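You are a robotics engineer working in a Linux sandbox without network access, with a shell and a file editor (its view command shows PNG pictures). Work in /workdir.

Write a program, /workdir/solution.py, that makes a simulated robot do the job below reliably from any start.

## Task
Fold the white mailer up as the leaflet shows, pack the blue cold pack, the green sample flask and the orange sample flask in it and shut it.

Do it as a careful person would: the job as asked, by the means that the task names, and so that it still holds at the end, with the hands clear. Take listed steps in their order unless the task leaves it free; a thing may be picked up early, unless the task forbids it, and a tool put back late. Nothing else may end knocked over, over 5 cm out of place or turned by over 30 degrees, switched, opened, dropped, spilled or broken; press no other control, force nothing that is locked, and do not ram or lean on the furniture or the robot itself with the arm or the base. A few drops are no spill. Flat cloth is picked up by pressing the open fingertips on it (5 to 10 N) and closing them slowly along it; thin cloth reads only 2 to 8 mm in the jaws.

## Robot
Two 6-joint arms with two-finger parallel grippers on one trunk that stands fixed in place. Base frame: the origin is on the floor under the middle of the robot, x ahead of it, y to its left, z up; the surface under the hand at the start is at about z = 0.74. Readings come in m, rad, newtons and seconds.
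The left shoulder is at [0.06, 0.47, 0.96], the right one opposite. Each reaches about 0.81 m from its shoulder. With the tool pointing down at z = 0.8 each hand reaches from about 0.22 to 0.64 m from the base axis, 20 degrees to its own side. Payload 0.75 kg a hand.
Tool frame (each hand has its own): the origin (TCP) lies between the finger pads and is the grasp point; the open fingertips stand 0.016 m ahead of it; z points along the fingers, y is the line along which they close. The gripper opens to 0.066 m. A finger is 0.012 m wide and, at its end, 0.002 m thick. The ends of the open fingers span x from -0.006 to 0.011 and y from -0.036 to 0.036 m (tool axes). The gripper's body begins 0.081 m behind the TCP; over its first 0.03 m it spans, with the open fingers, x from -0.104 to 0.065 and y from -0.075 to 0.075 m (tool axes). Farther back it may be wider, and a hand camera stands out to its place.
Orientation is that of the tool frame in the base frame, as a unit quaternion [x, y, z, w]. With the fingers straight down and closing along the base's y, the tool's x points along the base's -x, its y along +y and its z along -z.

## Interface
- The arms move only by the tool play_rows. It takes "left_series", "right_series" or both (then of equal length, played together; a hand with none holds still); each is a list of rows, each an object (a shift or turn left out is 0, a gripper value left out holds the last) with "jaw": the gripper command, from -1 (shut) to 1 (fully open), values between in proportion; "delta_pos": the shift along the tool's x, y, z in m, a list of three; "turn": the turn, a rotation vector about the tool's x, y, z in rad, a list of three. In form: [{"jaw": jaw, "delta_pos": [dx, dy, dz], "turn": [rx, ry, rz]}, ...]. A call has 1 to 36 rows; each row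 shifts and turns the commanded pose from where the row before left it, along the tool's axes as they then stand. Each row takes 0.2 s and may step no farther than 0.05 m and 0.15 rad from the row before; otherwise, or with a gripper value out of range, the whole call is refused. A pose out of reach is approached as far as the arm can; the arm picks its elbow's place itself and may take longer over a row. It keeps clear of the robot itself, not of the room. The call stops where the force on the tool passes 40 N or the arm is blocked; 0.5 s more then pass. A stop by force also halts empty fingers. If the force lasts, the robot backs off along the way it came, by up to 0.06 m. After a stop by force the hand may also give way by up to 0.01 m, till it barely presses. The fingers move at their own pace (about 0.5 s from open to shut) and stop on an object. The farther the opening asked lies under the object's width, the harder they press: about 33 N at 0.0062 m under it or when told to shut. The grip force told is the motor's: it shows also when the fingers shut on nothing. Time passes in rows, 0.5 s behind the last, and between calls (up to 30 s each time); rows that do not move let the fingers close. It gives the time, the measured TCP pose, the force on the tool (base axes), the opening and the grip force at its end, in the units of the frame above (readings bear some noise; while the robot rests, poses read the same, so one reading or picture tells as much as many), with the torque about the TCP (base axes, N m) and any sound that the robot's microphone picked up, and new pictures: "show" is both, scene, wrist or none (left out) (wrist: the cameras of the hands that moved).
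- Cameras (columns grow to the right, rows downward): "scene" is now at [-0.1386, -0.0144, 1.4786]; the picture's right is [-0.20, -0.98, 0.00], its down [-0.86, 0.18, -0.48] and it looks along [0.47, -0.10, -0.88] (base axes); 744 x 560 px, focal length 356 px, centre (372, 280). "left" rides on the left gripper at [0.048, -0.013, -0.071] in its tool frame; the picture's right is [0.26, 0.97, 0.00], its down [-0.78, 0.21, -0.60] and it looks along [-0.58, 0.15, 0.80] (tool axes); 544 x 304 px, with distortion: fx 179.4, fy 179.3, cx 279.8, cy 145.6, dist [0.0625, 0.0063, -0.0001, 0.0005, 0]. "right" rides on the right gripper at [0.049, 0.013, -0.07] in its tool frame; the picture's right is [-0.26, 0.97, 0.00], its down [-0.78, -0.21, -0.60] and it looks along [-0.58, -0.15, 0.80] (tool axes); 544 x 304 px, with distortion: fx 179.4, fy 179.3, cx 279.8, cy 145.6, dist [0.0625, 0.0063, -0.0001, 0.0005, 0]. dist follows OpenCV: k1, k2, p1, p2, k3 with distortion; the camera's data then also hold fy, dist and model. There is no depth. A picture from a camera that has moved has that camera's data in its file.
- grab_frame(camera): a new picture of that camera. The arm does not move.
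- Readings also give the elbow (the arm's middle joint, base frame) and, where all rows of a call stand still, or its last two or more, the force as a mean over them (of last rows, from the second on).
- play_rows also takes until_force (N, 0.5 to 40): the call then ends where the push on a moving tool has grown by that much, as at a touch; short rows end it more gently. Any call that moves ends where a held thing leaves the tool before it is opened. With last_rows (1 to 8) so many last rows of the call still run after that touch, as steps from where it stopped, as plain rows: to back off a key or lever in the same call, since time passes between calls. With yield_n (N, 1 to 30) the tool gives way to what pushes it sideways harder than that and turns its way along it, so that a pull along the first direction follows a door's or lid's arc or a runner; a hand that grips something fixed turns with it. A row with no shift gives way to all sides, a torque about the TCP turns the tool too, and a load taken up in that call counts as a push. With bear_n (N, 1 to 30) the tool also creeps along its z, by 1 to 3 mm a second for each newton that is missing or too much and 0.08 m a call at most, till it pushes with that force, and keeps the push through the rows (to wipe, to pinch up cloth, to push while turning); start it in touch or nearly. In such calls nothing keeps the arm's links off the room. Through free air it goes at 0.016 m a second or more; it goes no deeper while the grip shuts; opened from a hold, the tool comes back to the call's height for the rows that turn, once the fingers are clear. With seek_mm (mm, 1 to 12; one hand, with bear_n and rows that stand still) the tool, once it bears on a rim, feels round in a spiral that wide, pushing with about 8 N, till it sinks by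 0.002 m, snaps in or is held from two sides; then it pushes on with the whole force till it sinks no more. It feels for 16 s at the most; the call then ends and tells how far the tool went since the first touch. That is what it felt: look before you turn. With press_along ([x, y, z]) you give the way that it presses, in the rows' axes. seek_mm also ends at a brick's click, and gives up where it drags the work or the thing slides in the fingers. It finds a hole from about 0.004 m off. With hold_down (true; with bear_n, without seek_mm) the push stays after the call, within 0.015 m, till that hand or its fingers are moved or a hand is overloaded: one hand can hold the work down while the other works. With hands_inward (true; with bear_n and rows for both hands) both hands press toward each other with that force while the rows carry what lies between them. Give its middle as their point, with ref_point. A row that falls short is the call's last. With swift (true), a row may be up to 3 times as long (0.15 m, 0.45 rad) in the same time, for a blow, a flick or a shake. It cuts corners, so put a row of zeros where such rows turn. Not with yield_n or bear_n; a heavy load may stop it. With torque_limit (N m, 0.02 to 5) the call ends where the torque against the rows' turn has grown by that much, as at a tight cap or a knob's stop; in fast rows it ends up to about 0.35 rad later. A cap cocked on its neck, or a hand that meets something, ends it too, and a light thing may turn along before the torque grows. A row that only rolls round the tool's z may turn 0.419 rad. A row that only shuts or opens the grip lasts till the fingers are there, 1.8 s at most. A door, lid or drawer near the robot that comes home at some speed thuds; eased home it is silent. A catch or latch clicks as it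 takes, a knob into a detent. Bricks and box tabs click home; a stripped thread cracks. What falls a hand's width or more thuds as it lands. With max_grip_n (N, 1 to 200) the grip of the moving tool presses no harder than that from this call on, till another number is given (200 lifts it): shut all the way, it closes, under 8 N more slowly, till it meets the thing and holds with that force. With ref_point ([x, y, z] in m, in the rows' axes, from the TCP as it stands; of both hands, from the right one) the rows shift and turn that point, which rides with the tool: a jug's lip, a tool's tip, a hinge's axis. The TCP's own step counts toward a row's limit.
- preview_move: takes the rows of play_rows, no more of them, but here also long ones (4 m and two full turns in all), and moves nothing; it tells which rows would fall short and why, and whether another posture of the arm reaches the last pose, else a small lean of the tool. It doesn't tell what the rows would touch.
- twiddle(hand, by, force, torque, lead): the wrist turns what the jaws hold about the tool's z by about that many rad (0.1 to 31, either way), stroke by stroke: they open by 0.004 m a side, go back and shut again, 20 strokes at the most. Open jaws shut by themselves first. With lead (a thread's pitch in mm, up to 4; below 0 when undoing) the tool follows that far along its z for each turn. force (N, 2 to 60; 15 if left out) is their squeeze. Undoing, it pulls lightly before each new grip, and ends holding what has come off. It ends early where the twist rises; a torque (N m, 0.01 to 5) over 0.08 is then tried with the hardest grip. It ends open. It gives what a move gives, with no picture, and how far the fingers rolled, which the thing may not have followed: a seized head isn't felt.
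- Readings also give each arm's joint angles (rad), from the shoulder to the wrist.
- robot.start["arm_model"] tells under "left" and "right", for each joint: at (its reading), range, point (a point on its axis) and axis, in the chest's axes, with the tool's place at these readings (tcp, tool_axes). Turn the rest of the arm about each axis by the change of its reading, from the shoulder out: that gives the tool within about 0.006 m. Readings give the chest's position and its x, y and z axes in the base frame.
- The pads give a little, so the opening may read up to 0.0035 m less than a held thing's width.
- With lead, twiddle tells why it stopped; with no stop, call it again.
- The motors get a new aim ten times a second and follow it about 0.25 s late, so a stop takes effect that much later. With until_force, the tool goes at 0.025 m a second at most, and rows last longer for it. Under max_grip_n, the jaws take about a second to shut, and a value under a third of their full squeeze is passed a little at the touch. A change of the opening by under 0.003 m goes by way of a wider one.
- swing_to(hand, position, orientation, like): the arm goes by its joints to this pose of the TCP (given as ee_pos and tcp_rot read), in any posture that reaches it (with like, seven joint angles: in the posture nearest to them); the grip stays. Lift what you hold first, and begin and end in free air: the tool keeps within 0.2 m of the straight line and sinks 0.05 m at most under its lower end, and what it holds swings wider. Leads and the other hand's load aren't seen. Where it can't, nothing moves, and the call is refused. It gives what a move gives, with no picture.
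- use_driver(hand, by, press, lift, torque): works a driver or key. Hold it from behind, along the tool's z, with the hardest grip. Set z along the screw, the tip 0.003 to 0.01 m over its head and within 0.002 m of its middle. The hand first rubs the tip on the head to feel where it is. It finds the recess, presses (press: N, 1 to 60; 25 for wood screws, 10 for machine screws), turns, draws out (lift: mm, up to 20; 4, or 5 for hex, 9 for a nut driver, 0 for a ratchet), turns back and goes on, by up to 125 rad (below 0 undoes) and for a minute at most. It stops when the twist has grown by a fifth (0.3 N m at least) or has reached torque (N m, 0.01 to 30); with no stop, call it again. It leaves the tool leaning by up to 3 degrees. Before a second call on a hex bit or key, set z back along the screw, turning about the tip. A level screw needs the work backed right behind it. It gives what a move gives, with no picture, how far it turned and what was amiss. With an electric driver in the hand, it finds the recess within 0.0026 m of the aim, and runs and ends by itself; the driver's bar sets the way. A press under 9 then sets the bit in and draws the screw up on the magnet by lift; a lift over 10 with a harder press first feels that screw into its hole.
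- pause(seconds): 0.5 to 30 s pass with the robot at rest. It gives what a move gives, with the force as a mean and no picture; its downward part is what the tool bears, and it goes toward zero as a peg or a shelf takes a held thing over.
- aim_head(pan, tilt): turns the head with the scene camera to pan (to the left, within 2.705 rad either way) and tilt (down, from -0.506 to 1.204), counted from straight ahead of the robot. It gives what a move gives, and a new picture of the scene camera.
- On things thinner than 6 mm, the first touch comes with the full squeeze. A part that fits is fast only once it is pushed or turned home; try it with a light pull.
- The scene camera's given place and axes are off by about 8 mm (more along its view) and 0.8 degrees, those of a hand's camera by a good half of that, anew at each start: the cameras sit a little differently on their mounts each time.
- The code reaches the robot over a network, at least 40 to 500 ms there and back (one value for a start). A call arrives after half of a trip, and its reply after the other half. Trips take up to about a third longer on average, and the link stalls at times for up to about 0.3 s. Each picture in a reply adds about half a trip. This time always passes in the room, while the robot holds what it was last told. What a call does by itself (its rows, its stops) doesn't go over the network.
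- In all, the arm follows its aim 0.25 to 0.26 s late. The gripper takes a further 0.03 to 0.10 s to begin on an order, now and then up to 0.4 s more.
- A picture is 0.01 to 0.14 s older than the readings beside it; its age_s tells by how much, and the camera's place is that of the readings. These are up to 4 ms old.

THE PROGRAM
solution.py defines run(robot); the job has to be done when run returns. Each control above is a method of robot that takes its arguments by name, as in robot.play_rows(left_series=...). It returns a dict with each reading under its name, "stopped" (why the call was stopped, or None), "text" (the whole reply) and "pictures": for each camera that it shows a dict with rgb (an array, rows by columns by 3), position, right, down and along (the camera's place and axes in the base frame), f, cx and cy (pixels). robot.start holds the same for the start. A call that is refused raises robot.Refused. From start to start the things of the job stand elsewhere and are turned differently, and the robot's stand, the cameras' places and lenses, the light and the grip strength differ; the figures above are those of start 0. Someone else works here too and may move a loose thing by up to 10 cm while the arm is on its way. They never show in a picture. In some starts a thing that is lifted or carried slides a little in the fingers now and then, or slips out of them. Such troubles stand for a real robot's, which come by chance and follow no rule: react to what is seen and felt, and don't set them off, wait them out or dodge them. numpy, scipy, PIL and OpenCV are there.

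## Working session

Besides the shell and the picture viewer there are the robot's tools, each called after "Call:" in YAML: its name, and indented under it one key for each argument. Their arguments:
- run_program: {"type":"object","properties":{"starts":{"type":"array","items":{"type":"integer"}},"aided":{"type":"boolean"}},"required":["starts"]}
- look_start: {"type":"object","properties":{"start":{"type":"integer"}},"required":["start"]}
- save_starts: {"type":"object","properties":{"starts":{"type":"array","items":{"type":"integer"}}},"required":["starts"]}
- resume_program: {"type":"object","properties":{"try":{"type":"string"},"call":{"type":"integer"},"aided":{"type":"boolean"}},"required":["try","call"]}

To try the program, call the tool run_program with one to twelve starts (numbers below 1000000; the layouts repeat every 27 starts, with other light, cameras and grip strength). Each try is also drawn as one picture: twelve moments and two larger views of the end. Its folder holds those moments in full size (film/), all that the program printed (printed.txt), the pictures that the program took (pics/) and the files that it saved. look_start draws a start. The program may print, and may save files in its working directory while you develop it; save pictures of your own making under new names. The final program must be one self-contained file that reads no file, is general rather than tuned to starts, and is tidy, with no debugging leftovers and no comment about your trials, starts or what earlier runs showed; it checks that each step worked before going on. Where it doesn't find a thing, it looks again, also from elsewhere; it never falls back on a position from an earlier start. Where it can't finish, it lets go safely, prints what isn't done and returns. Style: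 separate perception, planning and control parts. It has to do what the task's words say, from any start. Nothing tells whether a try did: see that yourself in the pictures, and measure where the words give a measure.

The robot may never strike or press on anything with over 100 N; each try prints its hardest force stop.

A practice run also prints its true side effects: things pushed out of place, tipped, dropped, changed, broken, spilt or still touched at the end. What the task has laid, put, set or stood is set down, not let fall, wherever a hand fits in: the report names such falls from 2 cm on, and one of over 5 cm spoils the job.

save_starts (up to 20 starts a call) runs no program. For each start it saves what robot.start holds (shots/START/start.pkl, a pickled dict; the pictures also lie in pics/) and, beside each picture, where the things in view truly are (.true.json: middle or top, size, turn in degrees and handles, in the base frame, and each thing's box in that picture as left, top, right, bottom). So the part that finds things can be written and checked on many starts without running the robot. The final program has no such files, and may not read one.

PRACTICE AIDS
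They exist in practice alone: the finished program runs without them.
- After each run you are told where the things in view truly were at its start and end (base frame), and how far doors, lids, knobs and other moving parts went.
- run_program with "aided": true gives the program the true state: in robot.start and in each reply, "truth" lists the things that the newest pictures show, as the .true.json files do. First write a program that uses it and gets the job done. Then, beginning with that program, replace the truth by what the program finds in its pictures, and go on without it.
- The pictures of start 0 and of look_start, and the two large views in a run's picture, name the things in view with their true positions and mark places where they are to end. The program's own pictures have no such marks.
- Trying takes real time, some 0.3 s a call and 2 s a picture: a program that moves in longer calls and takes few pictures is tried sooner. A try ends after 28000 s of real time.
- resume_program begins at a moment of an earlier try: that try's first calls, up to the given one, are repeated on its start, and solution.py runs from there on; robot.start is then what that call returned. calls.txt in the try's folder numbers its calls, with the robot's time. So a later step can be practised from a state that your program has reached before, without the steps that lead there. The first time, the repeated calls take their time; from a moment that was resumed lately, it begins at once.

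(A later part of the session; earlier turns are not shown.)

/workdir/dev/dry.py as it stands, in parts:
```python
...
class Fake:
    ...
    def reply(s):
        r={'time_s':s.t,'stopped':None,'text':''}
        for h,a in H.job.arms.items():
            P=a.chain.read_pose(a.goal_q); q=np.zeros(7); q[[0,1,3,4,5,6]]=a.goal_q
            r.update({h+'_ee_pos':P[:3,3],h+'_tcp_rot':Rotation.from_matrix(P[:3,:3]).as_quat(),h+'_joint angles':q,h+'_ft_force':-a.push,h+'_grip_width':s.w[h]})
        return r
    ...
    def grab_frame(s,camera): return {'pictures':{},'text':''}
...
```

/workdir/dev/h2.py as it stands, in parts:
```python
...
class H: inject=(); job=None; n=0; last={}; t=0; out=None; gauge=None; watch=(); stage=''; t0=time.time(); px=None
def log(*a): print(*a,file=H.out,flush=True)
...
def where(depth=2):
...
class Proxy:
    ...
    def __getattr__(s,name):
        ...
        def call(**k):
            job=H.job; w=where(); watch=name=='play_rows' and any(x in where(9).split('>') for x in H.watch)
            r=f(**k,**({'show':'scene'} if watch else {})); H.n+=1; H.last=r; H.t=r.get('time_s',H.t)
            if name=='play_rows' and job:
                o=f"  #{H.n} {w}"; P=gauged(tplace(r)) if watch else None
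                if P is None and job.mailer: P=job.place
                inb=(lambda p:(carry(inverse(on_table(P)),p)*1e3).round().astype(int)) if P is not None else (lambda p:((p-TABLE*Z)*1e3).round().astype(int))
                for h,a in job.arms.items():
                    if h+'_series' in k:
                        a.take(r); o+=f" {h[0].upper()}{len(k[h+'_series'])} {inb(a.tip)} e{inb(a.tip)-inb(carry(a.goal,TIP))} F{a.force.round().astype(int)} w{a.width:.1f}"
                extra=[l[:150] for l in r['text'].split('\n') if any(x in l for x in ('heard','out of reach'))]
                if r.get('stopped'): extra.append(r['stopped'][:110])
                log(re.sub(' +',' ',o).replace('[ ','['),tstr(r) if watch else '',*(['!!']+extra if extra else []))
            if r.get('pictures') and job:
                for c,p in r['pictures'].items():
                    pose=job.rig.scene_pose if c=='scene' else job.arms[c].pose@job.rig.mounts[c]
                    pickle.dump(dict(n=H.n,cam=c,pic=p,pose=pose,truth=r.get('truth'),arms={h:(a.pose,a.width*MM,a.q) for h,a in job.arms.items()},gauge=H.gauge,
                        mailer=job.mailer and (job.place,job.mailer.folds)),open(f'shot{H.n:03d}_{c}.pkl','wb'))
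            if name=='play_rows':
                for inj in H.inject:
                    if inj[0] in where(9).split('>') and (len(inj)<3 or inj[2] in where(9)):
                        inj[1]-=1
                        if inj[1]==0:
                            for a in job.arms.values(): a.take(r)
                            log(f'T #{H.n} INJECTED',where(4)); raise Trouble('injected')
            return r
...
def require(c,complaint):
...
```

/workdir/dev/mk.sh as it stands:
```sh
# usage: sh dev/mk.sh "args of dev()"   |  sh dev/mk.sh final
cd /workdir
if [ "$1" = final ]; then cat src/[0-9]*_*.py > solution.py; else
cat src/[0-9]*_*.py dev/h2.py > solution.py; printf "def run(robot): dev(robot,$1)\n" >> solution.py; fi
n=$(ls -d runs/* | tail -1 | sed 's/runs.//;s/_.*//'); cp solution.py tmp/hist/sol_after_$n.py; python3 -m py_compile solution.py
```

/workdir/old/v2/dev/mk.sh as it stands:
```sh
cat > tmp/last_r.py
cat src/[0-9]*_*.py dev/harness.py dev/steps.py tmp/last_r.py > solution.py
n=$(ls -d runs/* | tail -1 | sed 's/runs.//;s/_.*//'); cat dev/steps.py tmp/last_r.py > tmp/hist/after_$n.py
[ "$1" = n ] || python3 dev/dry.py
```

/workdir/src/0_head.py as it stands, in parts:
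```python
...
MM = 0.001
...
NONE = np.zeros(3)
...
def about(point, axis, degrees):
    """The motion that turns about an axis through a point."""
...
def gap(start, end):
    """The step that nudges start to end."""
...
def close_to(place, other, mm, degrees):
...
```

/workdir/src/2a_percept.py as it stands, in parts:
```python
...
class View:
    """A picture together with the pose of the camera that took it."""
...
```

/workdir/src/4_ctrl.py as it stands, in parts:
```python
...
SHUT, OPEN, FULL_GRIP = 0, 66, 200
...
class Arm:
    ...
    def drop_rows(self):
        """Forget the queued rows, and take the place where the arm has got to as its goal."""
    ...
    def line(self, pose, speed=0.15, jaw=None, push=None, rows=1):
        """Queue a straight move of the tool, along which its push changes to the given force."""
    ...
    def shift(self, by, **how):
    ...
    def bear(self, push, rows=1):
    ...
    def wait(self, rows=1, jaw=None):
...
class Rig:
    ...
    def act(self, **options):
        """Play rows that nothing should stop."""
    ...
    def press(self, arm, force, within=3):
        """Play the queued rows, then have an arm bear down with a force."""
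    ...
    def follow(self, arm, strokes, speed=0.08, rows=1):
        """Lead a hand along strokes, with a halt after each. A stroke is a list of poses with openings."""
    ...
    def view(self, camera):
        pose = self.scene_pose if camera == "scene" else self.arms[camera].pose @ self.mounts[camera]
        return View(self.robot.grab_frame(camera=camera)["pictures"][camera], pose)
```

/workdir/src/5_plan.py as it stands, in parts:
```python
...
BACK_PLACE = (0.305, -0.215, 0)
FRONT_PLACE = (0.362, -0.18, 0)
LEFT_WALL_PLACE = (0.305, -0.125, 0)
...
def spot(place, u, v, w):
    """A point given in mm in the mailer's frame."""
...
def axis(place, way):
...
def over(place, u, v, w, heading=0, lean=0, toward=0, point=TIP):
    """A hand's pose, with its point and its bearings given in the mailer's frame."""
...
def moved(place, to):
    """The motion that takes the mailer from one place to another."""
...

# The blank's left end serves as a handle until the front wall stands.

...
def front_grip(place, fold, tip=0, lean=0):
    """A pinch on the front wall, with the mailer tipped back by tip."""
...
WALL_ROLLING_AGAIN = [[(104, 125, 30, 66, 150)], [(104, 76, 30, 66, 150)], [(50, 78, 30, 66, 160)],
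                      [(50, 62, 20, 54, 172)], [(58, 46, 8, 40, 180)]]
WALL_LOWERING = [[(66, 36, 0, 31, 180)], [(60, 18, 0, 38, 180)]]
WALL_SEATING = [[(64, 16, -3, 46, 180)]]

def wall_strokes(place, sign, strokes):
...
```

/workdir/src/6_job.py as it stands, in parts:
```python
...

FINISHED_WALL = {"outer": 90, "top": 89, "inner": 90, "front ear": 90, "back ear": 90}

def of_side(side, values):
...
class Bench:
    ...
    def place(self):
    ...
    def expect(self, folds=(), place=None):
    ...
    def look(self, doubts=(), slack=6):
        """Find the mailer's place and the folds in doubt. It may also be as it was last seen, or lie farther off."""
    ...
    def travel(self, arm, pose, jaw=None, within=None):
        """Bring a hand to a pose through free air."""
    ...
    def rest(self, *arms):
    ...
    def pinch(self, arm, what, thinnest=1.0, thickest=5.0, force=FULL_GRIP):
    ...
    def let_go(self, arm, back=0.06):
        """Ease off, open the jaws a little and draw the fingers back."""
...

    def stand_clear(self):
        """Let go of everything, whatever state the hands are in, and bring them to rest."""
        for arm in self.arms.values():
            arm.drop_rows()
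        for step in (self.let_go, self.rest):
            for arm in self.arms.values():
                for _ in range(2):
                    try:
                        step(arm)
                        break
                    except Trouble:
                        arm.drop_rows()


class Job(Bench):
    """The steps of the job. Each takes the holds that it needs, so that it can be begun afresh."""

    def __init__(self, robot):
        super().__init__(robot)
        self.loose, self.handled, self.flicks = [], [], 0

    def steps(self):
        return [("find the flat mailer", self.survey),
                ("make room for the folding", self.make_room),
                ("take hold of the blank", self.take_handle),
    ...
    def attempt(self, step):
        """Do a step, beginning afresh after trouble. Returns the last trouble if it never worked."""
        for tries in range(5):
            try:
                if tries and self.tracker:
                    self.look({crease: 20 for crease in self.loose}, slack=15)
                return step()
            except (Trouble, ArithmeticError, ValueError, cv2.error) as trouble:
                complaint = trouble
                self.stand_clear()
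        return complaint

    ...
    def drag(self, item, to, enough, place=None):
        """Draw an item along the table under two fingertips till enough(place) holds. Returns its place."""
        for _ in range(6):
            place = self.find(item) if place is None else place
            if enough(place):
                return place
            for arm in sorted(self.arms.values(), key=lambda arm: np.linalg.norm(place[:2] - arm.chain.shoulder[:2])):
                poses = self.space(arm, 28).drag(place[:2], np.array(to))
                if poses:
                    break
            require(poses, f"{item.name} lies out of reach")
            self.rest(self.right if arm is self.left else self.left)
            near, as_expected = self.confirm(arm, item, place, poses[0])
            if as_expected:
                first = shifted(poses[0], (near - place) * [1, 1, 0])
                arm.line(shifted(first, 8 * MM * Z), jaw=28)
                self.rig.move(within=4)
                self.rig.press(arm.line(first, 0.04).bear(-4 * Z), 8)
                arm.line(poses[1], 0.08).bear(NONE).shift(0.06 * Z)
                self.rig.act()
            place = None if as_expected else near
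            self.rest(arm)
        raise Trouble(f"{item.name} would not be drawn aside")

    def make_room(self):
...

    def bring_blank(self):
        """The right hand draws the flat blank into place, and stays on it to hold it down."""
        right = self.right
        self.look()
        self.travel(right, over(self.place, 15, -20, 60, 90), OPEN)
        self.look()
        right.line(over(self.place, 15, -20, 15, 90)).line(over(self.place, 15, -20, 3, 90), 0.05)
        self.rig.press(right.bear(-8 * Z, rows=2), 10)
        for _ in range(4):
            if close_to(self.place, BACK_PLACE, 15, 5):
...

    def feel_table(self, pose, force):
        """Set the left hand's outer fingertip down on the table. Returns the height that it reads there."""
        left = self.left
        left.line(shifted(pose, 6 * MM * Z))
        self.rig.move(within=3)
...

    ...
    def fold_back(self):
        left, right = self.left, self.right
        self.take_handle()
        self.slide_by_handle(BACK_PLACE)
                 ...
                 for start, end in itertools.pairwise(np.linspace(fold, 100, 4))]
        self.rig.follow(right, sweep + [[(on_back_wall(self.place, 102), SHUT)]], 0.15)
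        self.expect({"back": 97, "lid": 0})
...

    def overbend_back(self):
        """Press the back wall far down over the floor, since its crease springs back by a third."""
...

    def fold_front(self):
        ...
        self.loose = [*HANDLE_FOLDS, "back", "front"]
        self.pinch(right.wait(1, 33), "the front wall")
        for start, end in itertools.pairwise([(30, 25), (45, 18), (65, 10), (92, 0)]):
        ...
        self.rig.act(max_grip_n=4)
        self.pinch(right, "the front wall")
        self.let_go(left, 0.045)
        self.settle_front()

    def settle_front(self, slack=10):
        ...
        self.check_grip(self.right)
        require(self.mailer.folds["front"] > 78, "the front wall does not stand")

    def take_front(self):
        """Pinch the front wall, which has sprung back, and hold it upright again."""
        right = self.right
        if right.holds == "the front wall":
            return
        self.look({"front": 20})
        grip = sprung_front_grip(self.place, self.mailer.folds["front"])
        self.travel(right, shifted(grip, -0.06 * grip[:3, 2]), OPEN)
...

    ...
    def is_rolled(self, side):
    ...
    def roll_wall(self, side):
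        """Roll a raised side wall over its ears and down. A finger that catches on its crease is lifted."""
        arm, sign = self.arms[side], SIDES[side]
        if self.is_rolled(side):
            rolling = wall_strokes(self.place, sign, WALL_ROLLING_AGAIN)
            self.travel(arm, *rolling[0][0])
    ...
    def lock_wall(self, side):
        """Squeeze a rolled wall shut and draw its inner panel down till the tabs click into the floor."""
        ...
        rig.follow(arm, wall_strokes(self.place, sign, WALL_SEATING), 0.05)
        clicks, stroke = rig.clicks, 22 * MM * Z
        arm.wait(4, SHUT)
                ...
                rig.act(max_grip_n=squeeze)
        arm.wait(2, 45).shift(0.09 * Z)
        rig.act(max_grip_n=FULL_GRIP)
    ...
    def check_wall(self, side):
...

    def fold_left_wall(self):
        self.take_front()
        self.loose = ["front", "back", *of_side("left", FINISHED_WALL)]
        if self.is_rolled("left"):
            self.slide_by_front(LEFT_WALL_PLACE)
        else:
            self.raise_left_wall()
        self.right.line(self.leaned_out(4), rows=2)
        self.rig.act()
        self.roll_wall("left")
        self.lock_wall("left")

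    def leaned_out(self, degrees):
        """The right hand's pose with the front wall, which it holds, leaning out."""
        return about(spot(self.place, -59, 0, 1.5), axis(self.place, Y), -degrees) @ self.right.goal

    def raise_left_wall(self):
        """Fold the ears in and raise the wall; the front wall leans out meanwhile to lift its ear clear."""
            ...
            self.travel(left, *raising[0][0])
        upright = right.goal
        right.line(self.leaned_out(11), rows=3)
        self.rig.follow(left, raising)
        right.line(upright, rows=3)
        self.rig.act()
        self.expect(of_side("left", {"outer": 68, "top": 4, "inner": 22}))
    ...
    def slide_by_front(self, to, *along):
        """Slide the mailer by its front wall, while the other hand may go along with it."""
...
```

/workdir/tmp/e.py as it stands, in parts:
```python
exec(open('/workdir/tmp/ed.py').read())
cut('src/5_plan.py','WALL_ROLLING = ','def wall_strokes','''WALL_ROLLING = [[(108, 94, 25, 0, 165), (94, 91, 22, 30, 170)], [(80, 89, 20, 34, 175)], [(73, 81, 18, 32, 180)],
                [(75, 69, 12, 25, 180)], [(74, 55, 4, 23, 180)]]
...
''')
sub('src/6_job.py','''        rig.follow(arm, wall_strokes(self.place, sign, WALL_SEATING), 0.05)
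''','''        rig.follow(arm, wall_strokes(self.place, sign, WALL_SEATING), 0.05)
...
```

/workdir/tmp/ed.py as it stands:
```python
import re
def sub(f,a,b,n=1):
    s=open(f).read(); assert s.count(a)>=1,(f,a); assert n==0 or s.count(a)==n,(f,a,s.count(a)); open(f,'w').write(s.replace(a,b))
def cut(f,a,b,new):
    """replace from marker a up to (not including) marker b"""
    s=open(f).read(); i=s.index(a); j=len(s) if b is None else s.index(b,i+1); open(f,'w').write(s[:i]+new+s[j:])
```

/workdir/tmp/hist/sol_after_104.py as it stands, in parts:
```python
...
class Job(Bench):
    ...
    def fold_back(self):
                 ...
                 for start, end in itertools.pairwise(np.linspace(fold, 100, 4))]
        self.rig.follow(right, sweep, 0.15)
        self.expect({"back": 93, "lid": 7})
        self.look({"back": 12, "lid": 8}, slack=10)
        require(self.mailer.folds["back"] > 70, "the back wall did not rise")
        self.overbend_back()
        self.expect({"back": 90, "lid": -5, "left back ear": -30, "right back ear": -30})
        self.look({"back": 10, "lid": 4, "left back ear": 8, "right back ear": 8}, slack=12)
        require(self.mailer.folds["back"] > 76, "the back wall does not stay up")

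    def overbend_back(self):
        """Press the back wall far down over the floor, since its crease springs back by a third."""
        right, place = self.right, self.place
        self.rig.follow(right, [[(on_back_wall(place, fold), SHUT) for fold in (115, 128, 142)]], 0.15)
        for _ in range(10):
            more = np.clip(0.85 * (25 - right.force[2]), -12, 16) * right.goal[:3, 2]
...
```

```bash
cd /workdir; cat > tmp/e1.py <<'E'
exec(open('tmp/ed.py').read())
P,J,C='src/5_plan.py','src/6_job.py','src/4_ctrl.py'
# --- drawing the mailer along
cut(J,'    def bring_blank(self):','    def feel_table','''    def draw_along(self, to, presses):
        """Draw the mailer along the table under fingertips that press on it, and stay on it."""
        presses = {self.arms[hand]: press for hand, press in presses.items()}
        self.look()
        for arm, (u, v, jaw, *how) in presses.items():
            self.travel(arm, over(self.place, u, v, 60, *how), jaw)
        self.look()
        for arm, (u, v, jaw, *how) in presses.items():
            arm.line(over(self.place, u, v, 15, *how)).line(over(self.place, u, v, 3, *how), 0.05)
            self.rig.press(arm.bear(-8 * Z, rows=2), 10)
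        for _ in range(4):
            if close_to(self.place, to, 13, 3.5):
                return
            for arm in presses:
                arm.line(moved(self.place, to) @ arm.goal, rows=8)
            self.rig.act()
            self.expect(place=(self.place + 3 * np.array(to)) / 4)
            self.look(slack=15)
        require(close_to(self.place, to, 30, 8), "the mailer does not follow the fingers")

    def bring_blank(self):
        """Both hands draw the flat blank into place, and the right one holds it down there."""
        self.draw_along(BACK_PLACE, ON_FLAT_BLANK)
        self.rig.press(self.right, 17)
        self.left.bear(NONE).shift(0.04 * Z)
        self.rig.act()
        self.look()

''')
sub(P,'''# The blank's left end serves''','''# Where fingertips press to draw the mailer along: u, v, the jaws' opening and the hand's heading, lean and toward.
ON_FLAT_BLANK = {"right": (15, -20, OPEN, 90), "left": (30, 205, SHUT, 0, 20, -135)}
ON_RIGHT_END = {"right": (-10, -200, SHUT, 170)}

# The blank's left end serves''')
# --- back wall
cut(J,'        self.rig.follow(right, sweep + [[','    def overbend_back','''        self.rig.follow(right, sweep, 0.15)
        self.expect({"back": 93, "lid": 7})
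        held = self.place
        self.look({"back": 12, "lid": 8}, slack=10)
        require(self.mailer.folds["back"] > 70, "the back wall did not rise")
        if not close_to(self.place, held, 30, 3):
            # The blank's right end still hangs on the finger, and only seems to be turned.
            self.expect(place=held)
        self.overbend_back()
        self.expect({"back": 90, "lid": -5, "left back ear": -30, "right back ear": -30})
        self.look({"back": 10, "lid": 4, "left back ear": 8, "right back ear": 8}, slack=12)
        require(self.mailer.folds["back"] > 84.5, "the back wall does not stay up")

''')
# --- front hold
sub(J,'self.pinch(right.wait(1, 33), "the front wall")','self.pinch(right.wait(1, 33), "the front panel")')
sub(J,'''        self.pinch(right, "the front wall")
        self.let_go(left, 0.045)''','''        self.pinch(right, "the front panel")
        self.let_go(left, 0.045)''')
sub(J,'''        self.pinch(right, "the front wall")
        self.settle_front(slack=20)''','''        self.pinch(right, "the front panel")
        self.settle_front(slack=20)''')
sub(J,'''        require(self.mailer.folds["front"] > 78, "the front wall does not stand")
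''','''        require(self.mailer.folds["front"] > 78, "the front wall does not stand")
        self.right.holds = FRONT_WALL
''')
sub(J,'''        if right.holds == "the front wall":
            return
        self.look({"front": 20})
''','''        if right.holds == FRONT_WALL:
            return
        if self.place[0] < FRONT_PLACE[0] - 0.025:
            self.draw_along((FRONT_PLACE[0], *self.place[1:]), ON_RIGHT_END)
            self.let_go(right)
        self.look({"front": 20})
''')
sub(J,'''FINISHED_WALL =''','''FRONT_WALL = "the upright front wall"
FINISHED_WALL =''')
cut(J,'    def leaned_out(self','    def raise_left_wall','''    def lean_front(self, degrees):
        """Queue the right hand's move to hold the front wall leaning out by so much, and the mailer down."""
        right, crease = self.right, axis(self.place, Y)
        lean = -np.degrees(gap(front_grip(self.place, 92, lean=20), right.goal)[3:] @ crease)
        right.line(about(spot(self.place, -59, 0, 1.5), crease, lean - degrees) @ right.goal, push=-8 * Z, rows=3)

''')
cut(J,'    def fold_left_wall(self):','    def lean_front','''    def fold_left_wall(self):
        self.take_front()
        self.loose = ["front", "back", *of_side("left", FINISHED_WALL)]
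        self.lean_front(0)
        self.rig.act()
        if self.is_rolled("left"):
            self.slide_by_front(LEFT_WALL_PLACE)
        else:
            self.raise_left_wall()
        self.lean_front(4)
        self.rig.act()
        self.roll_wall("left")
        self.lock_wall("left")

''')
sub(J,'''        left, right = self.left, self.right
        if self.mailer.folds["left outer"] < 30:''','''        left = self.left
        if self.mailer.folds["left outer"] < 30:''')
sub(J,'''        upright = right.goal
        right.line(self.leaned_out(11), rows=3)
        self.rig.follow(left, raising)
        right.line(upright, rows=3)
''','''        self.lean_front(11)
        self.rig.follow(left, raising)
        self.lean_front(0)
''')
# --- stand clear
cut(J,'    def stand_clear(self):','\n\nclass Job','''    def stand_clear(self, *arms):
        """Have some hands let go, whatever state they are in, and bring them to rest."""
        for arm in self.arms.values():
            arm.drop_rows()
        for step, arm in itertools.product((self.let_go, self.rest), arms):
            for _ in range(2):
                try:
                    step(arm)
                    break
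                except Trouble:
                    arm.drop_rows()
''')
sub(J,'''                self.stand_clear()
''','''                propping = tries < 3 and self.right.holds == FRONT_WALL and 1 < self.right.width < 5
                self.stand_clear(*([self.left] if propping else self.arms.values()))
''')
# --- roll and lock
sub(J,'''        if self.is_rolled(side):
            rolling = wall_strokes(self.place, sign, WALL_ROLLING_AGAIN)''','''        if self.is_rolled(side) and self.mailer.folds[f"{side} outer"] > 75:
            return self.travel(arm, *wall_strokes(self.place, sign, WALL_STRADDLING)[0][0])
        self.rig.clicks = 0
        if self.is_rolled(side):
            rolling = wall_strokes(self.place, sign, WALL_ROLLING_AGAIN)''')
sub(P,'WALL_SEATING =','WALL_STRADDLING = [[(64, 110, -3, 46, 180)]]\nWALL_SEATING =')
cut(J,'        clicks, stroke = rig.clicks','        arm.wait(2, 45).shift(0.09','''        stroke, squeezes = 22 * MM * Z, [13, 17, 21, 25]
        arm.wait(4, SHUT)
        rig.act(max_grip_n=5)
        for ease in (4, 4, 4, 6, 3, 4):
            if rig.clicks > 1:
                break
            if arm.width > 10.5 and squeezes:
                # The tabs have stuck on the floor short of their slots: lift them a little.
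                arm.wait(1, SHUT).shift(stroke, speed=0.02)
                rig.act(max_grip_n=squeezes.pop(0))
                arm.wait(1, SHUT)
            else:
                arm.wait(2, 18).shift(stroke, speed=0.04)
                rig.act()
                arm.wait(4, SHUT)
            arm.shift(-stroke, speed=0.015)
            rig.act(max_grip_n=ease)
''')
sub(J,'''        rig.act()
        self.check_wall(side)

''','''        rig.act()
        self.check_wall(side)
        require(rig.clicks, f"the {side} wall's tabs have not clicked home")

''')
sub(C,'''        return View(self.robot.grab_frame(camera=camera)["pictures"][camera], pose)''','''        reply = self.robot.grab_frame(camera=camera)
        self.clicks += reply["text"].count("click")
        return View(reply["pictures"][camera], pose)''')
E
python3 tmp/e1.py; sh dev/mk.sh ""; sed -n 40,80p dev/dry.py; python3 dev/dry.py 16 2>&1 | tail -20
```

```text
    H.poses=r=_drag(s,a,b); return r or None
Space.drag=sdrag
_conf=Bench.confirm
def conf(j,arm,item,place,pose):
    j.palettes=dict.fromkeys(HANDS); r=_conf(j,arm,item,place,pose)
    if where(1)=='drag': IT[item]=np.r_[carry(H.poses[1],TIP)[:2],place[2]]; log('I drag',item,arm.hand,pl(place),pl(IT[item]))
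    return r
Bench.confirm=conf
_bb=Job.bring_blank
def bb(j): _bb(j); j.expect(place=BACK_PLACE)
Job.bring_blank=bb
checkpoint=lambda *a: None
dev(Fake(),stop=int(sys.argv[2]) if len(sys.argv)>2 else None,tries=1); pickle.dump(LOW,open('low.pkl','wb'))
os.system("grep -E '^[A-Z]|^  [A-Z] ' log.txt | uniq -w 45 | cut -c1-170")
S ck#0 t0 real 1 step 0: find the flat mailer
S ck#2 t4 real 1 step 1: make room for the folding
I drag the orange sample flask right (501 -394 -79.0) (470 -460 -79.0)
S ck#8 t13 real 2 step 2: take hold of the blank
S ck#32 t49 real 3 step 3: fold up the back wall
X singular/limit left fold_back [1.02, 0.51, 1.9, 1.4, 0.22, -0.36]
X singular/limit left fold_back [1.07, 0.47, 1.94, 1.6, 0.12, -0.59]
X singular/limit left fold_back [1.02, 0.51, 1.9, 1.4, 0.22, -0.36]
S ck#52 t85 real 5 step 4: fold up the front wall
S ck#66 t108 real 6 step 5: fold the left wall over its ears
T #136 TROUBLE fold_left_wall>lock_wall: the left wall's tabs have not clicked home
T FAILED fold the left wall over its ears gave up
FAILED fold the left wall over its ears gave up
```

```bash
cd /workdir; python3 - <<'E'
exec(open('tmp/ed.py').read())
sub('dev/dry.py',"r={'time_s':s.t,'stopped':None,'text':''}","r={'time_s':s.t,'stopped':None,'text':'click '*('lock_wall' in where(9))}")
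sub('dev/h2.py',"log(f'T #{H.n} INJECTED',where(4));","job.right.holds=job.right.holds and (job.right.holds if len(inj)<4 else 'x'); log(f'T #{H.n} INJECTED',where(4));")
E
python3 dev/dry.py 20 2>&1 | grep -v "^S ck"; sh dev/mk.sh "watch=('lock_wall','shut'),tries=4,inject={17:[('lock_wall',2,'left'),('lock_wall',2,'right')],25:[('lock_wall',2,'left',1),('lock_wall',9,'right')],24:[('fold_wings',9)],26:[('shut',19)]}"
```

```text
I drag the blue cold pack left (383 90 5.0) (415 115 5.0)
I drag the orange sample flask right (526 -476 -72.0) (470 -460 -72.0)
T #15 TROUBLE take_handle>bring_blank>draw_along>travel: the left hand cannot reach [ 0.4 -0.   0.8]
T FAILED take hold of the blank gave up
FAILED take hold of the blank gave up
```

Call:
run_program:
  starts: [16,17,18,19,20,23,24,25,26,3,4,6]
  aided: true

```text
start 16: the program ran to its end; ended at 737 s after 424 calls; force stops 0; side effects: none; picture: runs/107_start16/film.png
truly, at the start (base frame, m): white mailer middle [0.282, -0.19, 0.741], turned -74.0 degrees; blue cold pack middle [0.41, 0.106, 0.748], turned -11.0 degrees; white mailer inside top [0.286, -0.189, 0.743], turned -74.0 degrees; green sample flask middle [0.511, 0.045, 0.749], turned -74.0 degrees; orange sample flask middle [0.501, -0.394, 0.749], turned -79.0 degrees; white mailer left wall top middle [0.234, -0.025, 0.741], turned to 0.0 degrees (shut 90.0, open 0.0); white mailer left inner wall middle [0.222, 0.014, 0.741], turned to 0.0 degrees (shut 90.0, open 0.0); white mailer left outer wall middle [0.245, -0.064, 0.741], turned to -0.0 degrees (shut 90.0, open 0.0); white mailer left back ear middle [0.341, -0.051, 0.741], turned to 0.0 degrees (shut 90.0, open 0.0); white mailer left lid wing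 middle [0.434, -0.03, 0.741], turned to 0.0 degrees (shut 90.0, open 0.0); white mailer back wall middle [0.375, -0.162, 0.741], turned to -0.0 degrees (shut 90.0, open 0.0); white mailer right wall top middle [0.331, -0.355, 0.741], turned to 0.0 degrees (shut 90.0, open 0.0); white mailer right outer wall middle [0.319, -0.315, 0.741], turned to -0.0 degrees (shut 90.0, open 0.0); white mailer right inner wall middle [0.342, -0.393, 0.741], turned to 0.0 degrees (shut 90.0, open 0.0); white mailer right back ear middle [0.406, -0.275, 0.741], turned to 0.0 degrees (shut 90.0, open 0.0); white mailer right front ear middle [0.224, -0.328, 0.741], turned to -0.0 degrees (shut 90.0, open 0.0)
truly, at the end (base frame, m): white mailer middle [0.353, -0.086, 0.741], turned -91.0 degrees; green sample flask middle [0.355, -0.117, 0.752], turned -1.0 degrees; yellow cream spout middle [0.291, 0.262, 0.76], turned -55.0 degrees; white mailer left wall top middle [0.354, 0.004, 0.816], turned to 92.3 degrees (shut 90.0, open 0.0); white mailer left outer wall middle [0.354, 0.007, 0.779], turned to 89.6 degrees (shut 90.0, open 0.0); white mailer left inner wall middle [0.354, 0.0, 0.779], turned to 87.2 degrees (shut 90.0, open 0.0); milk tank middle [0.515, 0.245, 0.782], turned -90.0 degrees; white mailer right wall top middle [0.352, -0.176, 0.817], turned to 90.1 degrees (shut 90.0, open 0.0); orange float middle [0.325, 0.415, 0.75], turned -90.0 degrees; brass bowl nut middle [0.215, 0.4, 0.746], turned 180.0 degrees; white mailer right outer wall middle [0.352, -0.18, 0.779], turned to 89.6 degrees (shut 90.0, open 0.0); white mailer lid middle [0.355, -0.086, 0.814], turned to 92.6 degrees (shut 90.0, open 0.0); white mailer right inner wall middle [0.352, -0.173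, 0.78], turned to 89.3 degrees (shut 90.0, open 0.0); white mailer right lid wing middle [0.355, -0.166, 0.786], turned to 93.8 degrees (shut 90.0, open 0.0); blue float chamber middle [0.47, 0.415, 0.758], turned -90.0 degrees; white mailer tuck flap middle [0.297, -0.086, 0.778], turned to 86.9 degrees (shut 90.0, open 0.0)
truly, parts that move: white mailer left wall top turns from 90 (shut) to 0 (open) degrees: 0 at the start, -0.3 to 97.9 on the way, 92.3 at the end; white mailer left inner wall turns from 90 (shut) to 0 (open) degrees: 0 at the start, -0.1 to 110.7 on the way, 87.2 at the end; white mailer left outer wall turns from 90 (shut) to 0 (open) degrees: -0 at the start, -0.4 to 90.4 on the way, 89.6 at the end; white mailer left back ear turns from 90 (shut) to 0 (open) degrees: 0 at the start, -71.7 to 138.4 on the way, 89.5 at the end; white mailer left lid wing turns from 90 (shut) to 0 (open) degrees: 0 at the start, -0.2 to 172 on the way, 103.2 at the end; white mailer back wall turns from 90 (shut) to 0 (open) degrees: -0 at the start, -0.6 to 160.8 on the way, 89.7 at the end; white mailer right wall top turns from 90 (shut) to 0 (open) degrees: 0 at the start, -0.1 to 96.1 on the way, 90.1 at the end; white mailer right outer wall turns from 90 (shut) to 0 (open) degrees: -0 at the start, -0.5 to 90.3 on the way, 89.6 at the end

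start 17: the program ran to its end; ended at 391 s after 181 calls; force stops 2, the hardest at 40 N; side effects: none; picture: runs/107_start17/film.png
truly, at the start (base frame, m): white mailer middle [0.275, -0.233, 0.741], turned -82.0 degrees; blue cold pack middle [0.444, 0.109, 0.748], turned -2.0 degrees; white mailer inside top [0.279, -0.233, 0.743], turned -82.0 degrees; green sample flask middle [0.553, -0.033, 0.749], turned -50.0 degrees; orange sample flask middle [0.421, -0.457, 0.749], turned -93.0 degrees; white mailer left wall top middle [0.253, -0.063, 0.741], turned to 0.0 degrees (shut 90.0, open 0.0); white mailer left inner wall middle [0.247, -0.023, 0.741], turned to 0.0 degrees (shut 90.0, open 0.0); white mailer left outer wall middle [0.258, -0.103, 0.741], turned to -0.0 degrees (shut 90.0, open 0.0); white mailer left back ear middle [0.354, -0.105, 0.741], turned to 0.0 degrees (shut 90.0, open 0.0); white mailer right inner wall middle [0.303, -0.444, 0.741], turned to 0.0 degrees (shut 90.0, open 0.0); white mailer right wall top middle [0.298, -0.404, 0.741], turned to 0.0 degrees (shut 90.0, open 0.0); white mailer right outer wall middle [0.292, -0.363, 0.741], turned to -0.0 degrees (shut 90.0, open 0.0); white mailer left lid wing middle [0.45, -0.099, 0.741], turned to 0.0 degrees (shut 90.0, open 0.0); white mailer right back ear middle [0.385, -0.336, 0.741], turned to 0.0 degrees (shut 90.0, open 0.0); white mailer back wall middle [0.371, -0.221, 0.741], turned to -0.0 degrees (shut 90.0, open 0.0); white mailer right front ear middle [0.196, -0.361, 0.741], turned to -0.0 degrees (shut 90.0, open 0.0)
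truly, at the end (base frame, m): white mailer middle [0.315, -0.129, 0.741], turned -83.0 degrees; blue cold pack middle [0.444, 0.109, 0.748], turned -2.0 degrees; white mailer inside top [0.319, -0.129, 0.743], turned -83.0 degrees; green sample flask middle [0.553, -0.033, 0.749], turned -50.0 degrees; orange sample flask middle [0.427, -0.458, 0.749], turned -100.0 degrees; yellow cream spout middle [0.291, 0.262, 0.76], turned -55.0 degrees; white mailer right lid wing middle [0.411, -0.229, 0.871], turned to 0.5 degrees (shut 90.0, open 0.0); white mailer left lid wing middle [0.386, -0.011, 0.871], turned to 0.2 degrees (shut 90.0, open 0.0); white mailer right inner wall middle [0.339, -0.34, 0.742], turned to -0.1 degrees (shut 90.0, open 0.0); white mailer left inner wall middle [0.3, -0.003, 0.835], turned to -1.1 degrees (shut 90.0, open 0.0); white mailer left wall top middle [0.298, 0.014, 0.798], turned to 69.9 degrees (shut 90.0, open 0.0); white mailer right wall top middle [0.334, -0.3, 0.742], turned to -0.0 degrees (shut 90.0, open 0.0); milk tank middle [0.515, 0.245, 0.782], turned -90.0 degrees; white mailer right back ear middle [0.405, -0.233, 0.775], turned to -30.3 degrees (shut 90.0, open 0.0); white mailer right outer wall middle [0.33, -0.26, 0.742], turned to 0.1 degrees (shut 90.0, open 0.0); white mailer right front ear middle [0.248, -0.254, 0.77], turned to 0.4 degrees (shut 90.0, open 0.0)
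truly, parts that move: white mailer left wall top turns from 90 (shut) to 0 (open) degrees: 0 at the start, -0.3 to 131.6 on the way, 69.9 at the end; white mailer left inner wall turns from 90 (shut) to 0 (open) degrees: 0 at the start, -30.6 to 65 on the way, -1.1 at the end; white mailer left outer wall turns from 90 (shut) to 0 (open) degrees: -0 at the start, -0.5 to 90.3 on the way, 45.5 at the end; white mailer left back ear turns from 90 (shut) to 0 (open) degrees: 0 at the start, -73.1 to 135.7 on the way, 77.6 at the end; white mailer right inner wall turns from 90 (shut) to 0 (open) degrees: 0 at the start, -0.1 to 0 on the way, -0.1 at the end; white mailer right wall top turns from 90 (shut) to 0 (open) degrees: 0 at the start, -0.2 to 0 on the way, -0 at the end; white mailer right outer wall turns from 90 (shut) to 0 (open) degrees: -0 at the start, -0.1 to 1.2 on the way, 0.1 at the end; white mailer left lid wing turns from 90 (shut) to 0 (open) degrees: 0 at the start, 0 to 1.2 on the way, 0.2 at the end
FAILED fold the left wall over its ears gave up

start 18: the program ran to its end; ended at 275 s after 162 calls; force stops 1, the hardest at 40 N; side effects: none; picture: runs/107_start18/film.png
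truly, at the start (base frame, m): white mailer middle [0.295, -0.201, 0.741], turned -80.0 degrees; blue cold pack middle [0.383, 0.081, 0.748], turned -4.0 degrees; white mailer inside top [0.299, -0.2, 0.743], turned -80.0 degrees; green sample flask middle [0.537, 0.043, 0.749], turned -108.0 degrees; orange sample flask middle [0.467, -0.375, 0.749], turned -78.0 degrees; white mailer right outer wall middle [0.319, -0.33, 0.741], turned to -0.0 degrees (shut 90.0, open 0.0); white mailer right wall top middle [0.326, -0.37, 0.741], turned to 0.0 degrees (shut 90.0, open 0.0); white mailer right back ear middle [0.41, -0.298, 0.741], turned to 0.0 degrees (shut 90.0, open 0.0); white mailer right inner wall middle [0.333, -0.41, 0.741], turned to 0.0 degrees (shut 90.0, open 0.0); white mailer right front ear middle [0.222, -0.332, 0.741], turned to -0.0 degrees (shut 90.0, open 0.0); white mailer back wall middle [0.39, -0.184, 0.741], turned to -0.0 degrees (shut 90.0, open 0.0); white mailer left inner wall middle [0.257, 0.008, 0.741], turned to 0.0 degrees (shut 90.0, open 0.0); white mailer front wall middle [0.201, -0.218, 0.741], turned to -0.0 degrees (shut 90.0, open 0.0); white mailer left wall top middle [0.265, -0.032, 0.741], turned to 0.0 degrees (shut 90.0, open 0.0); white mailer left outer wall middle [0.272, -0.072, 0.741], turned to -0.0 degrees (shut 90.0, open 0.0); white mailer right lid wing middle [0.503, -0.275, 0.741], turned to 0.0 degrees (shut 90.0, open 0.0)
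truly, at the end (base frame, m): white mailer middle [0.305, -0.227, 0.741], turned -88.0 degrees; blue cold pack middle [0.413, 0.113, 0.748], turned -4.0 degrees; white mailer inside top [0.309, -0.227, 0.743], turned -88.0 degrees; green sample flask middle [0.537, 0.043, 0.749], turned -108.0 degrees; orange sample flask middle [0.471, -0.456, 0.749], turned -78.0 degrees; white mailer right inner wall middle [0.312, -0.439, 0.742], turned to -0.0 degrees (shut 90.0, open 0.0); white mailer right wall top middle [0.31, -0.399, 0.742], turned to -0.1 degrees (shut 90.0, open 0.0); yellow cream spout middle [0.291, 0.262, 0.76], turned -55.0 degrees; white mailer right outer wall middle [0.309, -0.358, 0.742], turned to 0.2 degrees (shut 90.0, open 0.0); white mailer right back ear middle [0.404, -0.34, 0.742], turned to 0.0 degrees (shut 90.0, open 0.0); milk tank middle [0.515, 0.245, 0.782], turned -90.0 degrees; white mailer right lid wing middle [0.499, -0.331, 0.742], turned to 0.0 degrees (shut 90.0, open 0.0); white mailer right front ear middle [0.213, -0.347, 0.742], turned to 0.0 degrees (shut 90.0, open 0.0); orange float middle [0.325, 0.415, 0.75], turned -90.0 degrees; white mailer back wall middle [0.401, -0.224, 0.741], turned to -0.0 degrees (shut 90.0, open 0.0); brass bowl nut middle [0.215, 0.4, 0.746], turned 180.0 degrees
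truly, parts that move: white mailer right outer wall turns from 90 (shut) to 0 (open) degrees: -0 at the start, -0 to 0.3 on the way, 0.2 at the end; white mailer right wall top turns from 90 (shut) to 0 (open) degrees: 0 at the start, -0.1 to 0 on the way, -0.1 at the end; white mailer right back ear turns from 90 (shut) to 0 (open) degrees: 0 at the start, 0 to 0 on the way, 0 at the end; white mailer right inner wall turns from 90 (shut) to 0 (open) degrees: 0 at the start, 0 to 0 on the way, -0 at the end; white mailer right front ear turns from 90 (shut) to 0 (open) degrees: -0 at the start, -0 to -0 on the way, 0 at the end; white mailer back wall turns from 90 (shut) to 0 (open) degrees: -0 at the start, -0 to -0 on the way, -0 at the end; white mailer left inner wall turns from 90 (shut) to 0 (open) degrees: 0 at the start, -0.2 to 1.2 on the way, 0.9 at the end; white mailer front wall turns from 90 (shut) to 0 (open) degrees: -0 at the start, -0 to 0.2 on the way, 0.2 at the end
FAILED take hold of the blank gave up

start 19: the program ran to its end; ended at 762 s after 416 calls; force stops 0; side effects: none; picture: runs/107_start19/film.png
truly, at the start (base frame, m): white mailer middle [0.258, -0.173, 0.741], turned -79.0 degrees; blue cold pack middle [0.354, 0.087, 0.748], turned -25.0 degrees; white mailer inside top [0.262, -0.172, 0.743], turned -79.0 degrees; green sample flask middle [0.567, 0.027, 0.749], turned -102.0 degrees; orange sample flask middle [0.47, -0.416, 0.749], turned -99.0 degrees; white mailer left back ear middle [0.329, -0.04, 0.741], turned to 0.0 degrees (shut 90.0, open 0.0); white mailer left lid wing middle [0.424, -0.028, 0.741], turned to 0.0 degrees (shut 90.0, open 0.0); white mailer left wall top middle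 [0.224, -0.004, 0.741], turned to 0.0 degrees (shut 90.0, open 0.0); white mailer left outer wall middle [0.232, -0.045, 0.741], turned to -0.0 degrees (shut 90.0, open 0.0); white mailer left inner wall middle [0.217, 0.035, 0.741], turned to 0.0 degrees (shut 90.0, open 0.0); white mailer back wall middle [0.353, -0.154, 0.741], turned to -0.0 degrees (shut 90.0, open 0.0); white mailer lid middle [0.446, -0.136, 0.741], turned to -0.0 degrees (shut 90.0, open 0.0); white mailer tuck flap middle [0.535, -0.118, 0.741], turned to -0.0 degrees (shut 90.0, open 0.0); white mailer right inner wall middle [0.299, -0.381, 0.741], turned to 0.0 degrees (shut 90.0, open 0.0); white mailer right wall top middle [0.291, -0.342, 0.741], turned to 0.0 degrees (shut 90.0, open 0.0); milk tank middle [0.515, 0.245, 0.782], turned -90.0 degrees
truly, at the end (base frame, m): green sample flask middle [0.352, -0.118, 0.752], turned -4.0 degrees; yellow cream spout middle [0.291, 0.262, 0.76], turned -55.0 degrees; white mailer left wall top middle [0.36, 0.003, 0.816], turned to 92.9 degrees (shut 90.0, open 0.0); white mailer left outer wall middle [0.361, 0.006, 0.779], turned to 89.6 degrees (shut 90.0, open 0.0); milk tank middle [0.515, 0.245, 0.782], turned -90.0 degrees; white mailer left inner wall middle [0.36, -0.001, 0.779], turned to 86.5 degrees (shut 90.0, open 0.0); white mailer right wall top middle [0.348, -0.177, 0.816], turned to 90.9 degrees (shut 90.0, open 0.0); orange float middle [0.325, 0.415, 0.75], turned -90.0 degrees; white mailer right outer wall middle [0.348, -0.18, 0.779], turned to 89.6 degrees (shut 90.0, open 0.0); brass bowl nut middle [0.215, 0.4, 0.746], turned 180.0 degrees; white mailer right inner wall middle [0.348, -0.173, 0.779], turned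 to 88.5 degrees (shut 90.0, open 0.0); white mailer lid middle [0.358, -0.087, 0.814], turned to 93.8 degrees (shut 90.0, open 0.0); white mailer right lid wing middle [0.354, -0.167, 0.786], turned to 94.0 degrees (shut 90.0, open 0.0); blue float chamber middle [0.47, 0.415, 0.758], turned -90.0 degrees; white mailer front wall middle [0.292, -0.083, 0.779], turned to 84.7 degrees (shut 90.0, open 0.0); white mailer tuck flap middle [0.3, -0.083, 0.778], turned to 85.5 degrees (shut 90.0, open 0.0)
truly, parts that move: white mailer left back ear turns from 90 (shut) to 0 (open) degrees: 0 at the start, -70.8 to 137.1 on the way, 89.5 at the end; white mailer left lid wing turns from 90 (shut) to 0 (open) degrees: 0 at the start, -0.1 to 172 on the way, 103.1 at the end; white mailer left wall top turns from 90 (shut) to 0 (open) degrees: 0 at the start, -0.3 to 97.7 on the way, 92.9 at the end; white mailer left outer wall turns from 90 (shut) to 0 (open) degrees: -0 at the start, -0.3 to 90.4 on the way, 89.6 at the end; white mailer left inner wall turns from 90 (shut) to 0 (open) degrees: 0 at the start, -0.2 to 110.5 on the way, 86.5 at the end; white mailer back wall turns from 90 (shut) to 0 (open) degrees: -0 at the start, -0.7 to 160.8 on the way, 88.5 at the end; white mailer lid turns from 90 (shut) to 0 (open) degrees: -0 at the start, -16.9 to 93.9 on the way, 93.8 at the end; white mailer tuck flap turns from 90 (shut) to 0 (open) degrees: -0 at the start, -0 to 112.7 on the way, 85.5 at the end

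start 20: the program ran to its end; ended at 906 s after 470 calls; force stops 0; side effects: none; picture: runs/107_start20/film.png
truly, at the start (base frame, m): white mailer middle [0.276, -0.197, 0.741], turned -111.0 degrees; blue cold pack middle [0.383, 0.09, 0.748], turned 5.0 degrees; white mailer inside top [0.28, -0.199, 0.743], turned -111.0 degrees; green sample flask middle [0.517, 0.012, 0.749], turned -105.0 degrees; orange sample flask middle [0.526, -0.476, 0.749], turned -72.0 degrees; white mailer left inner wall middle [0.351, 0.001, 0.741], turned to 0.0 degrees (shut 90.0, open 0.0); white mailer left wall top middle [0.337, -0.036, 0.741], turned to 0.0 degrees (shut 90.0, open 0.0); white mailer left outer wall middle [0.322, -0.075, 0.741], turned to -0.0 degrees (shut 90.0, open 0.0); white mailer right lid wing middle [0.416, -0.368, 0.741], turned to 0.0 degrees (shut 90.0, open 0.0); white mailer left back ear middle [0.406, -0.122, 0.741], turned to 0.0 degrees (shut 90.0, open 0.0); white mailer left front ear middle [0.228, -0.055, 0.741], turned to -0.0 degrees (shut 90.0, open 0.0); white mailer right back ear middle [0.324, -0.34, 0.741], turned to 0.0 degrees (shut 90.0, open 0.0); white mailer lid middle [0.455, -0.265, 0.741], turned to -0.0 degrees (shut 90.0, open 0.0); white mailer back wall middle [0.366, -0.231, 0.741], turned to -0.0 degrees (shut 90.0, open 0.0); white mailer tuck flap middle [0.54, -0.297, 0.741], turned to -0.0 degrees (shut 90.0, open 0.0); white mailer right outer wall middle [0.23, -0.32, 0.741], turned to -0.0 degrees (shut 90.0, open 0.0)
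truly, at the end (base frame, m): white mailer middle [0.359, -0.081, 0.741], turned -91.0 degrees; green sample flask middle [0.36, -0.111, 0.752], turned -3.0 degrees; yellow cream spout middle [0.291, 0.262, 0.76], turned -55.0 degrees; white mailer left wall top middle [0.361, 0.009, 0.816], turned to 92.7 degrees (shut 90.0, open 0.0); white mailer left outer wall middle [0.361, 0.012, 0.779], turned to 89.6 degrees (shut 90.0, open 0.0); milk tank middle [0.515, 0.245, 0.782], turned -90.0 degrees; white mailer left inner wall middle [0.361, 0.005, 0.779], turned to 86.7 degrees (shut 90.0, open 0.0); orange float middle [0.325, 0.415, 0.75], turned -90.0 degrees; white mailer right wall top middle [0.357, -0.171, 0.816], turned to 90.6 degrees (shut 90.0, open 0.0); brass bowl nut middle [0.215, 0.4, 0.746], turned -180.0 degrees; white mailer lid middle [0.362, -0.081, 0.814], turned to 93.1 degrees (shut 90.0, open 0.0); white mailer right outer wall middle [0.357, -0.175, 0.779], turned to 89.6 degrees (shut 90.0, open 0.0); white mailer right inner wall middle [0.357, -0.167, 0.779], turned to 88.9 degrees (shut 90.0, open 0.0); white mailer right lid wing middle [0.361, -0.161, 0.786], turned to 94.5 degrees (shut 90.0, open 0.0); blue float chamber middle [0.47, 0.415, 0.758], turned -90.0 degrees; white mailer tuck flap middle [0.304, -0.08, 0.778], turned to 86.3 degrees (shut 90.0, open 0.0)
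truly, parts that move: white mailer left inner wall turns from 90 (shut) to 0 (open) degrees: 0 at the start, -0.3 to 110.2 on the way, 86.7 at the end; white mailer left wall top turns from 90 (shut) to 0 (open) degrees: 0 at the start, -0.3 to 95.5 on the way, 92.7 at the end; white mailer left outer wall turns from 90 (shut) to 0 (open) degrees: -0 at the start, -0.3 to 90.4 on the way, 89.6 at the end; white mailer right lid wing turns from 90 (shut) to 0 (open) degrees: 0 at the start, 0 to 172 on the way, 94.5 at the end; white mailer left back ear turns from 90 (shut) to 0 (open) degrees: 0 at the start, -70.4 to 138 on the way, 89.5 at the end; white mailer left front ear turns from 90 (shut) to 0 (open) degrees: -0 at the start, -2.8 to 158.7 on the way, 89.5 at the end; white mailer right back ear turns from 90 (shut) to 0 (open) degrees: 0 at the start, -70.4 to 152.4 on the way, 89.5 at the end; white mailer lid turns from 90 (shut) to 0 (open) degrees: -0 at the start, -19.2 to 93.1 on the way, 93.1 at the end

start 23: the program ran to its end; ended at 772 s after 419 calls; force stops 0; side effects: none; picture: runs/107_start23/film.png
truly, at the start (base frame, m): white mailer middle [0.295, -0.217, 0.741], turned -101.0 degrees; blue cold pack middle [0.387, 0.08, 0.748], turned -4.0 degrees; white mailer inside top [0.298, -0.218, 0.743], turned -101.0 degrees; green sample flask middle [0.564, 0.019, 0.749], turned -99.0 degrees; orange sample flask middle [0.56, -0.441, 0.749], turned -111.0 degrees; white mailer right back ear middle [0.366, -0.349, 0.741], turned to 0.0 degrees (shut 90.0, open 0.0); white mailer right wall top middle [0.262, -0.386, 0.741], turned to 0.0 degrees (shut 90.0, open 0.0); white mailer right outer wall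 middle [0.27, -0.346, 0.741], turned to -0.0 degrees (shut 90.0, open 0.0); white mailer right inner wall middle [0.254, -0.425, 0.741], turned to 0.0 degrees (shut 90.0, open 0.0); white mailer right lid wing middle [0.461, -0.361, 0.741], turned to 0.0 degrees (shut 90.0, open 0.0); white mailer back wall middle [0.389, -0.235, 0.741], turned to -0.0 degrees (shut 90.0, open 0.0); white mailer left inner wall middle [0.335, -0.009, 0.741], turned to 0.0 degrees (shut 90.0, open 0.0); white mailer left wall top middle [0.327, -0.048, 0.741], turned to 0.0 degrees (shut 90.0, open 0.0); white mailer left outer wall middle [0.319, -0.088, 0.741], turned to -0.0 degrees (shut 90.0, open 0.0); white mailer left front ear middle [0.223, -0.085, 0.741], turned to -0.0 degrees (shut 90.0, open 0.0); white mailer lid middle [0.483, -0.253, 0.741], turned to -0.0 degrees (shut 90.0, open 0.0)
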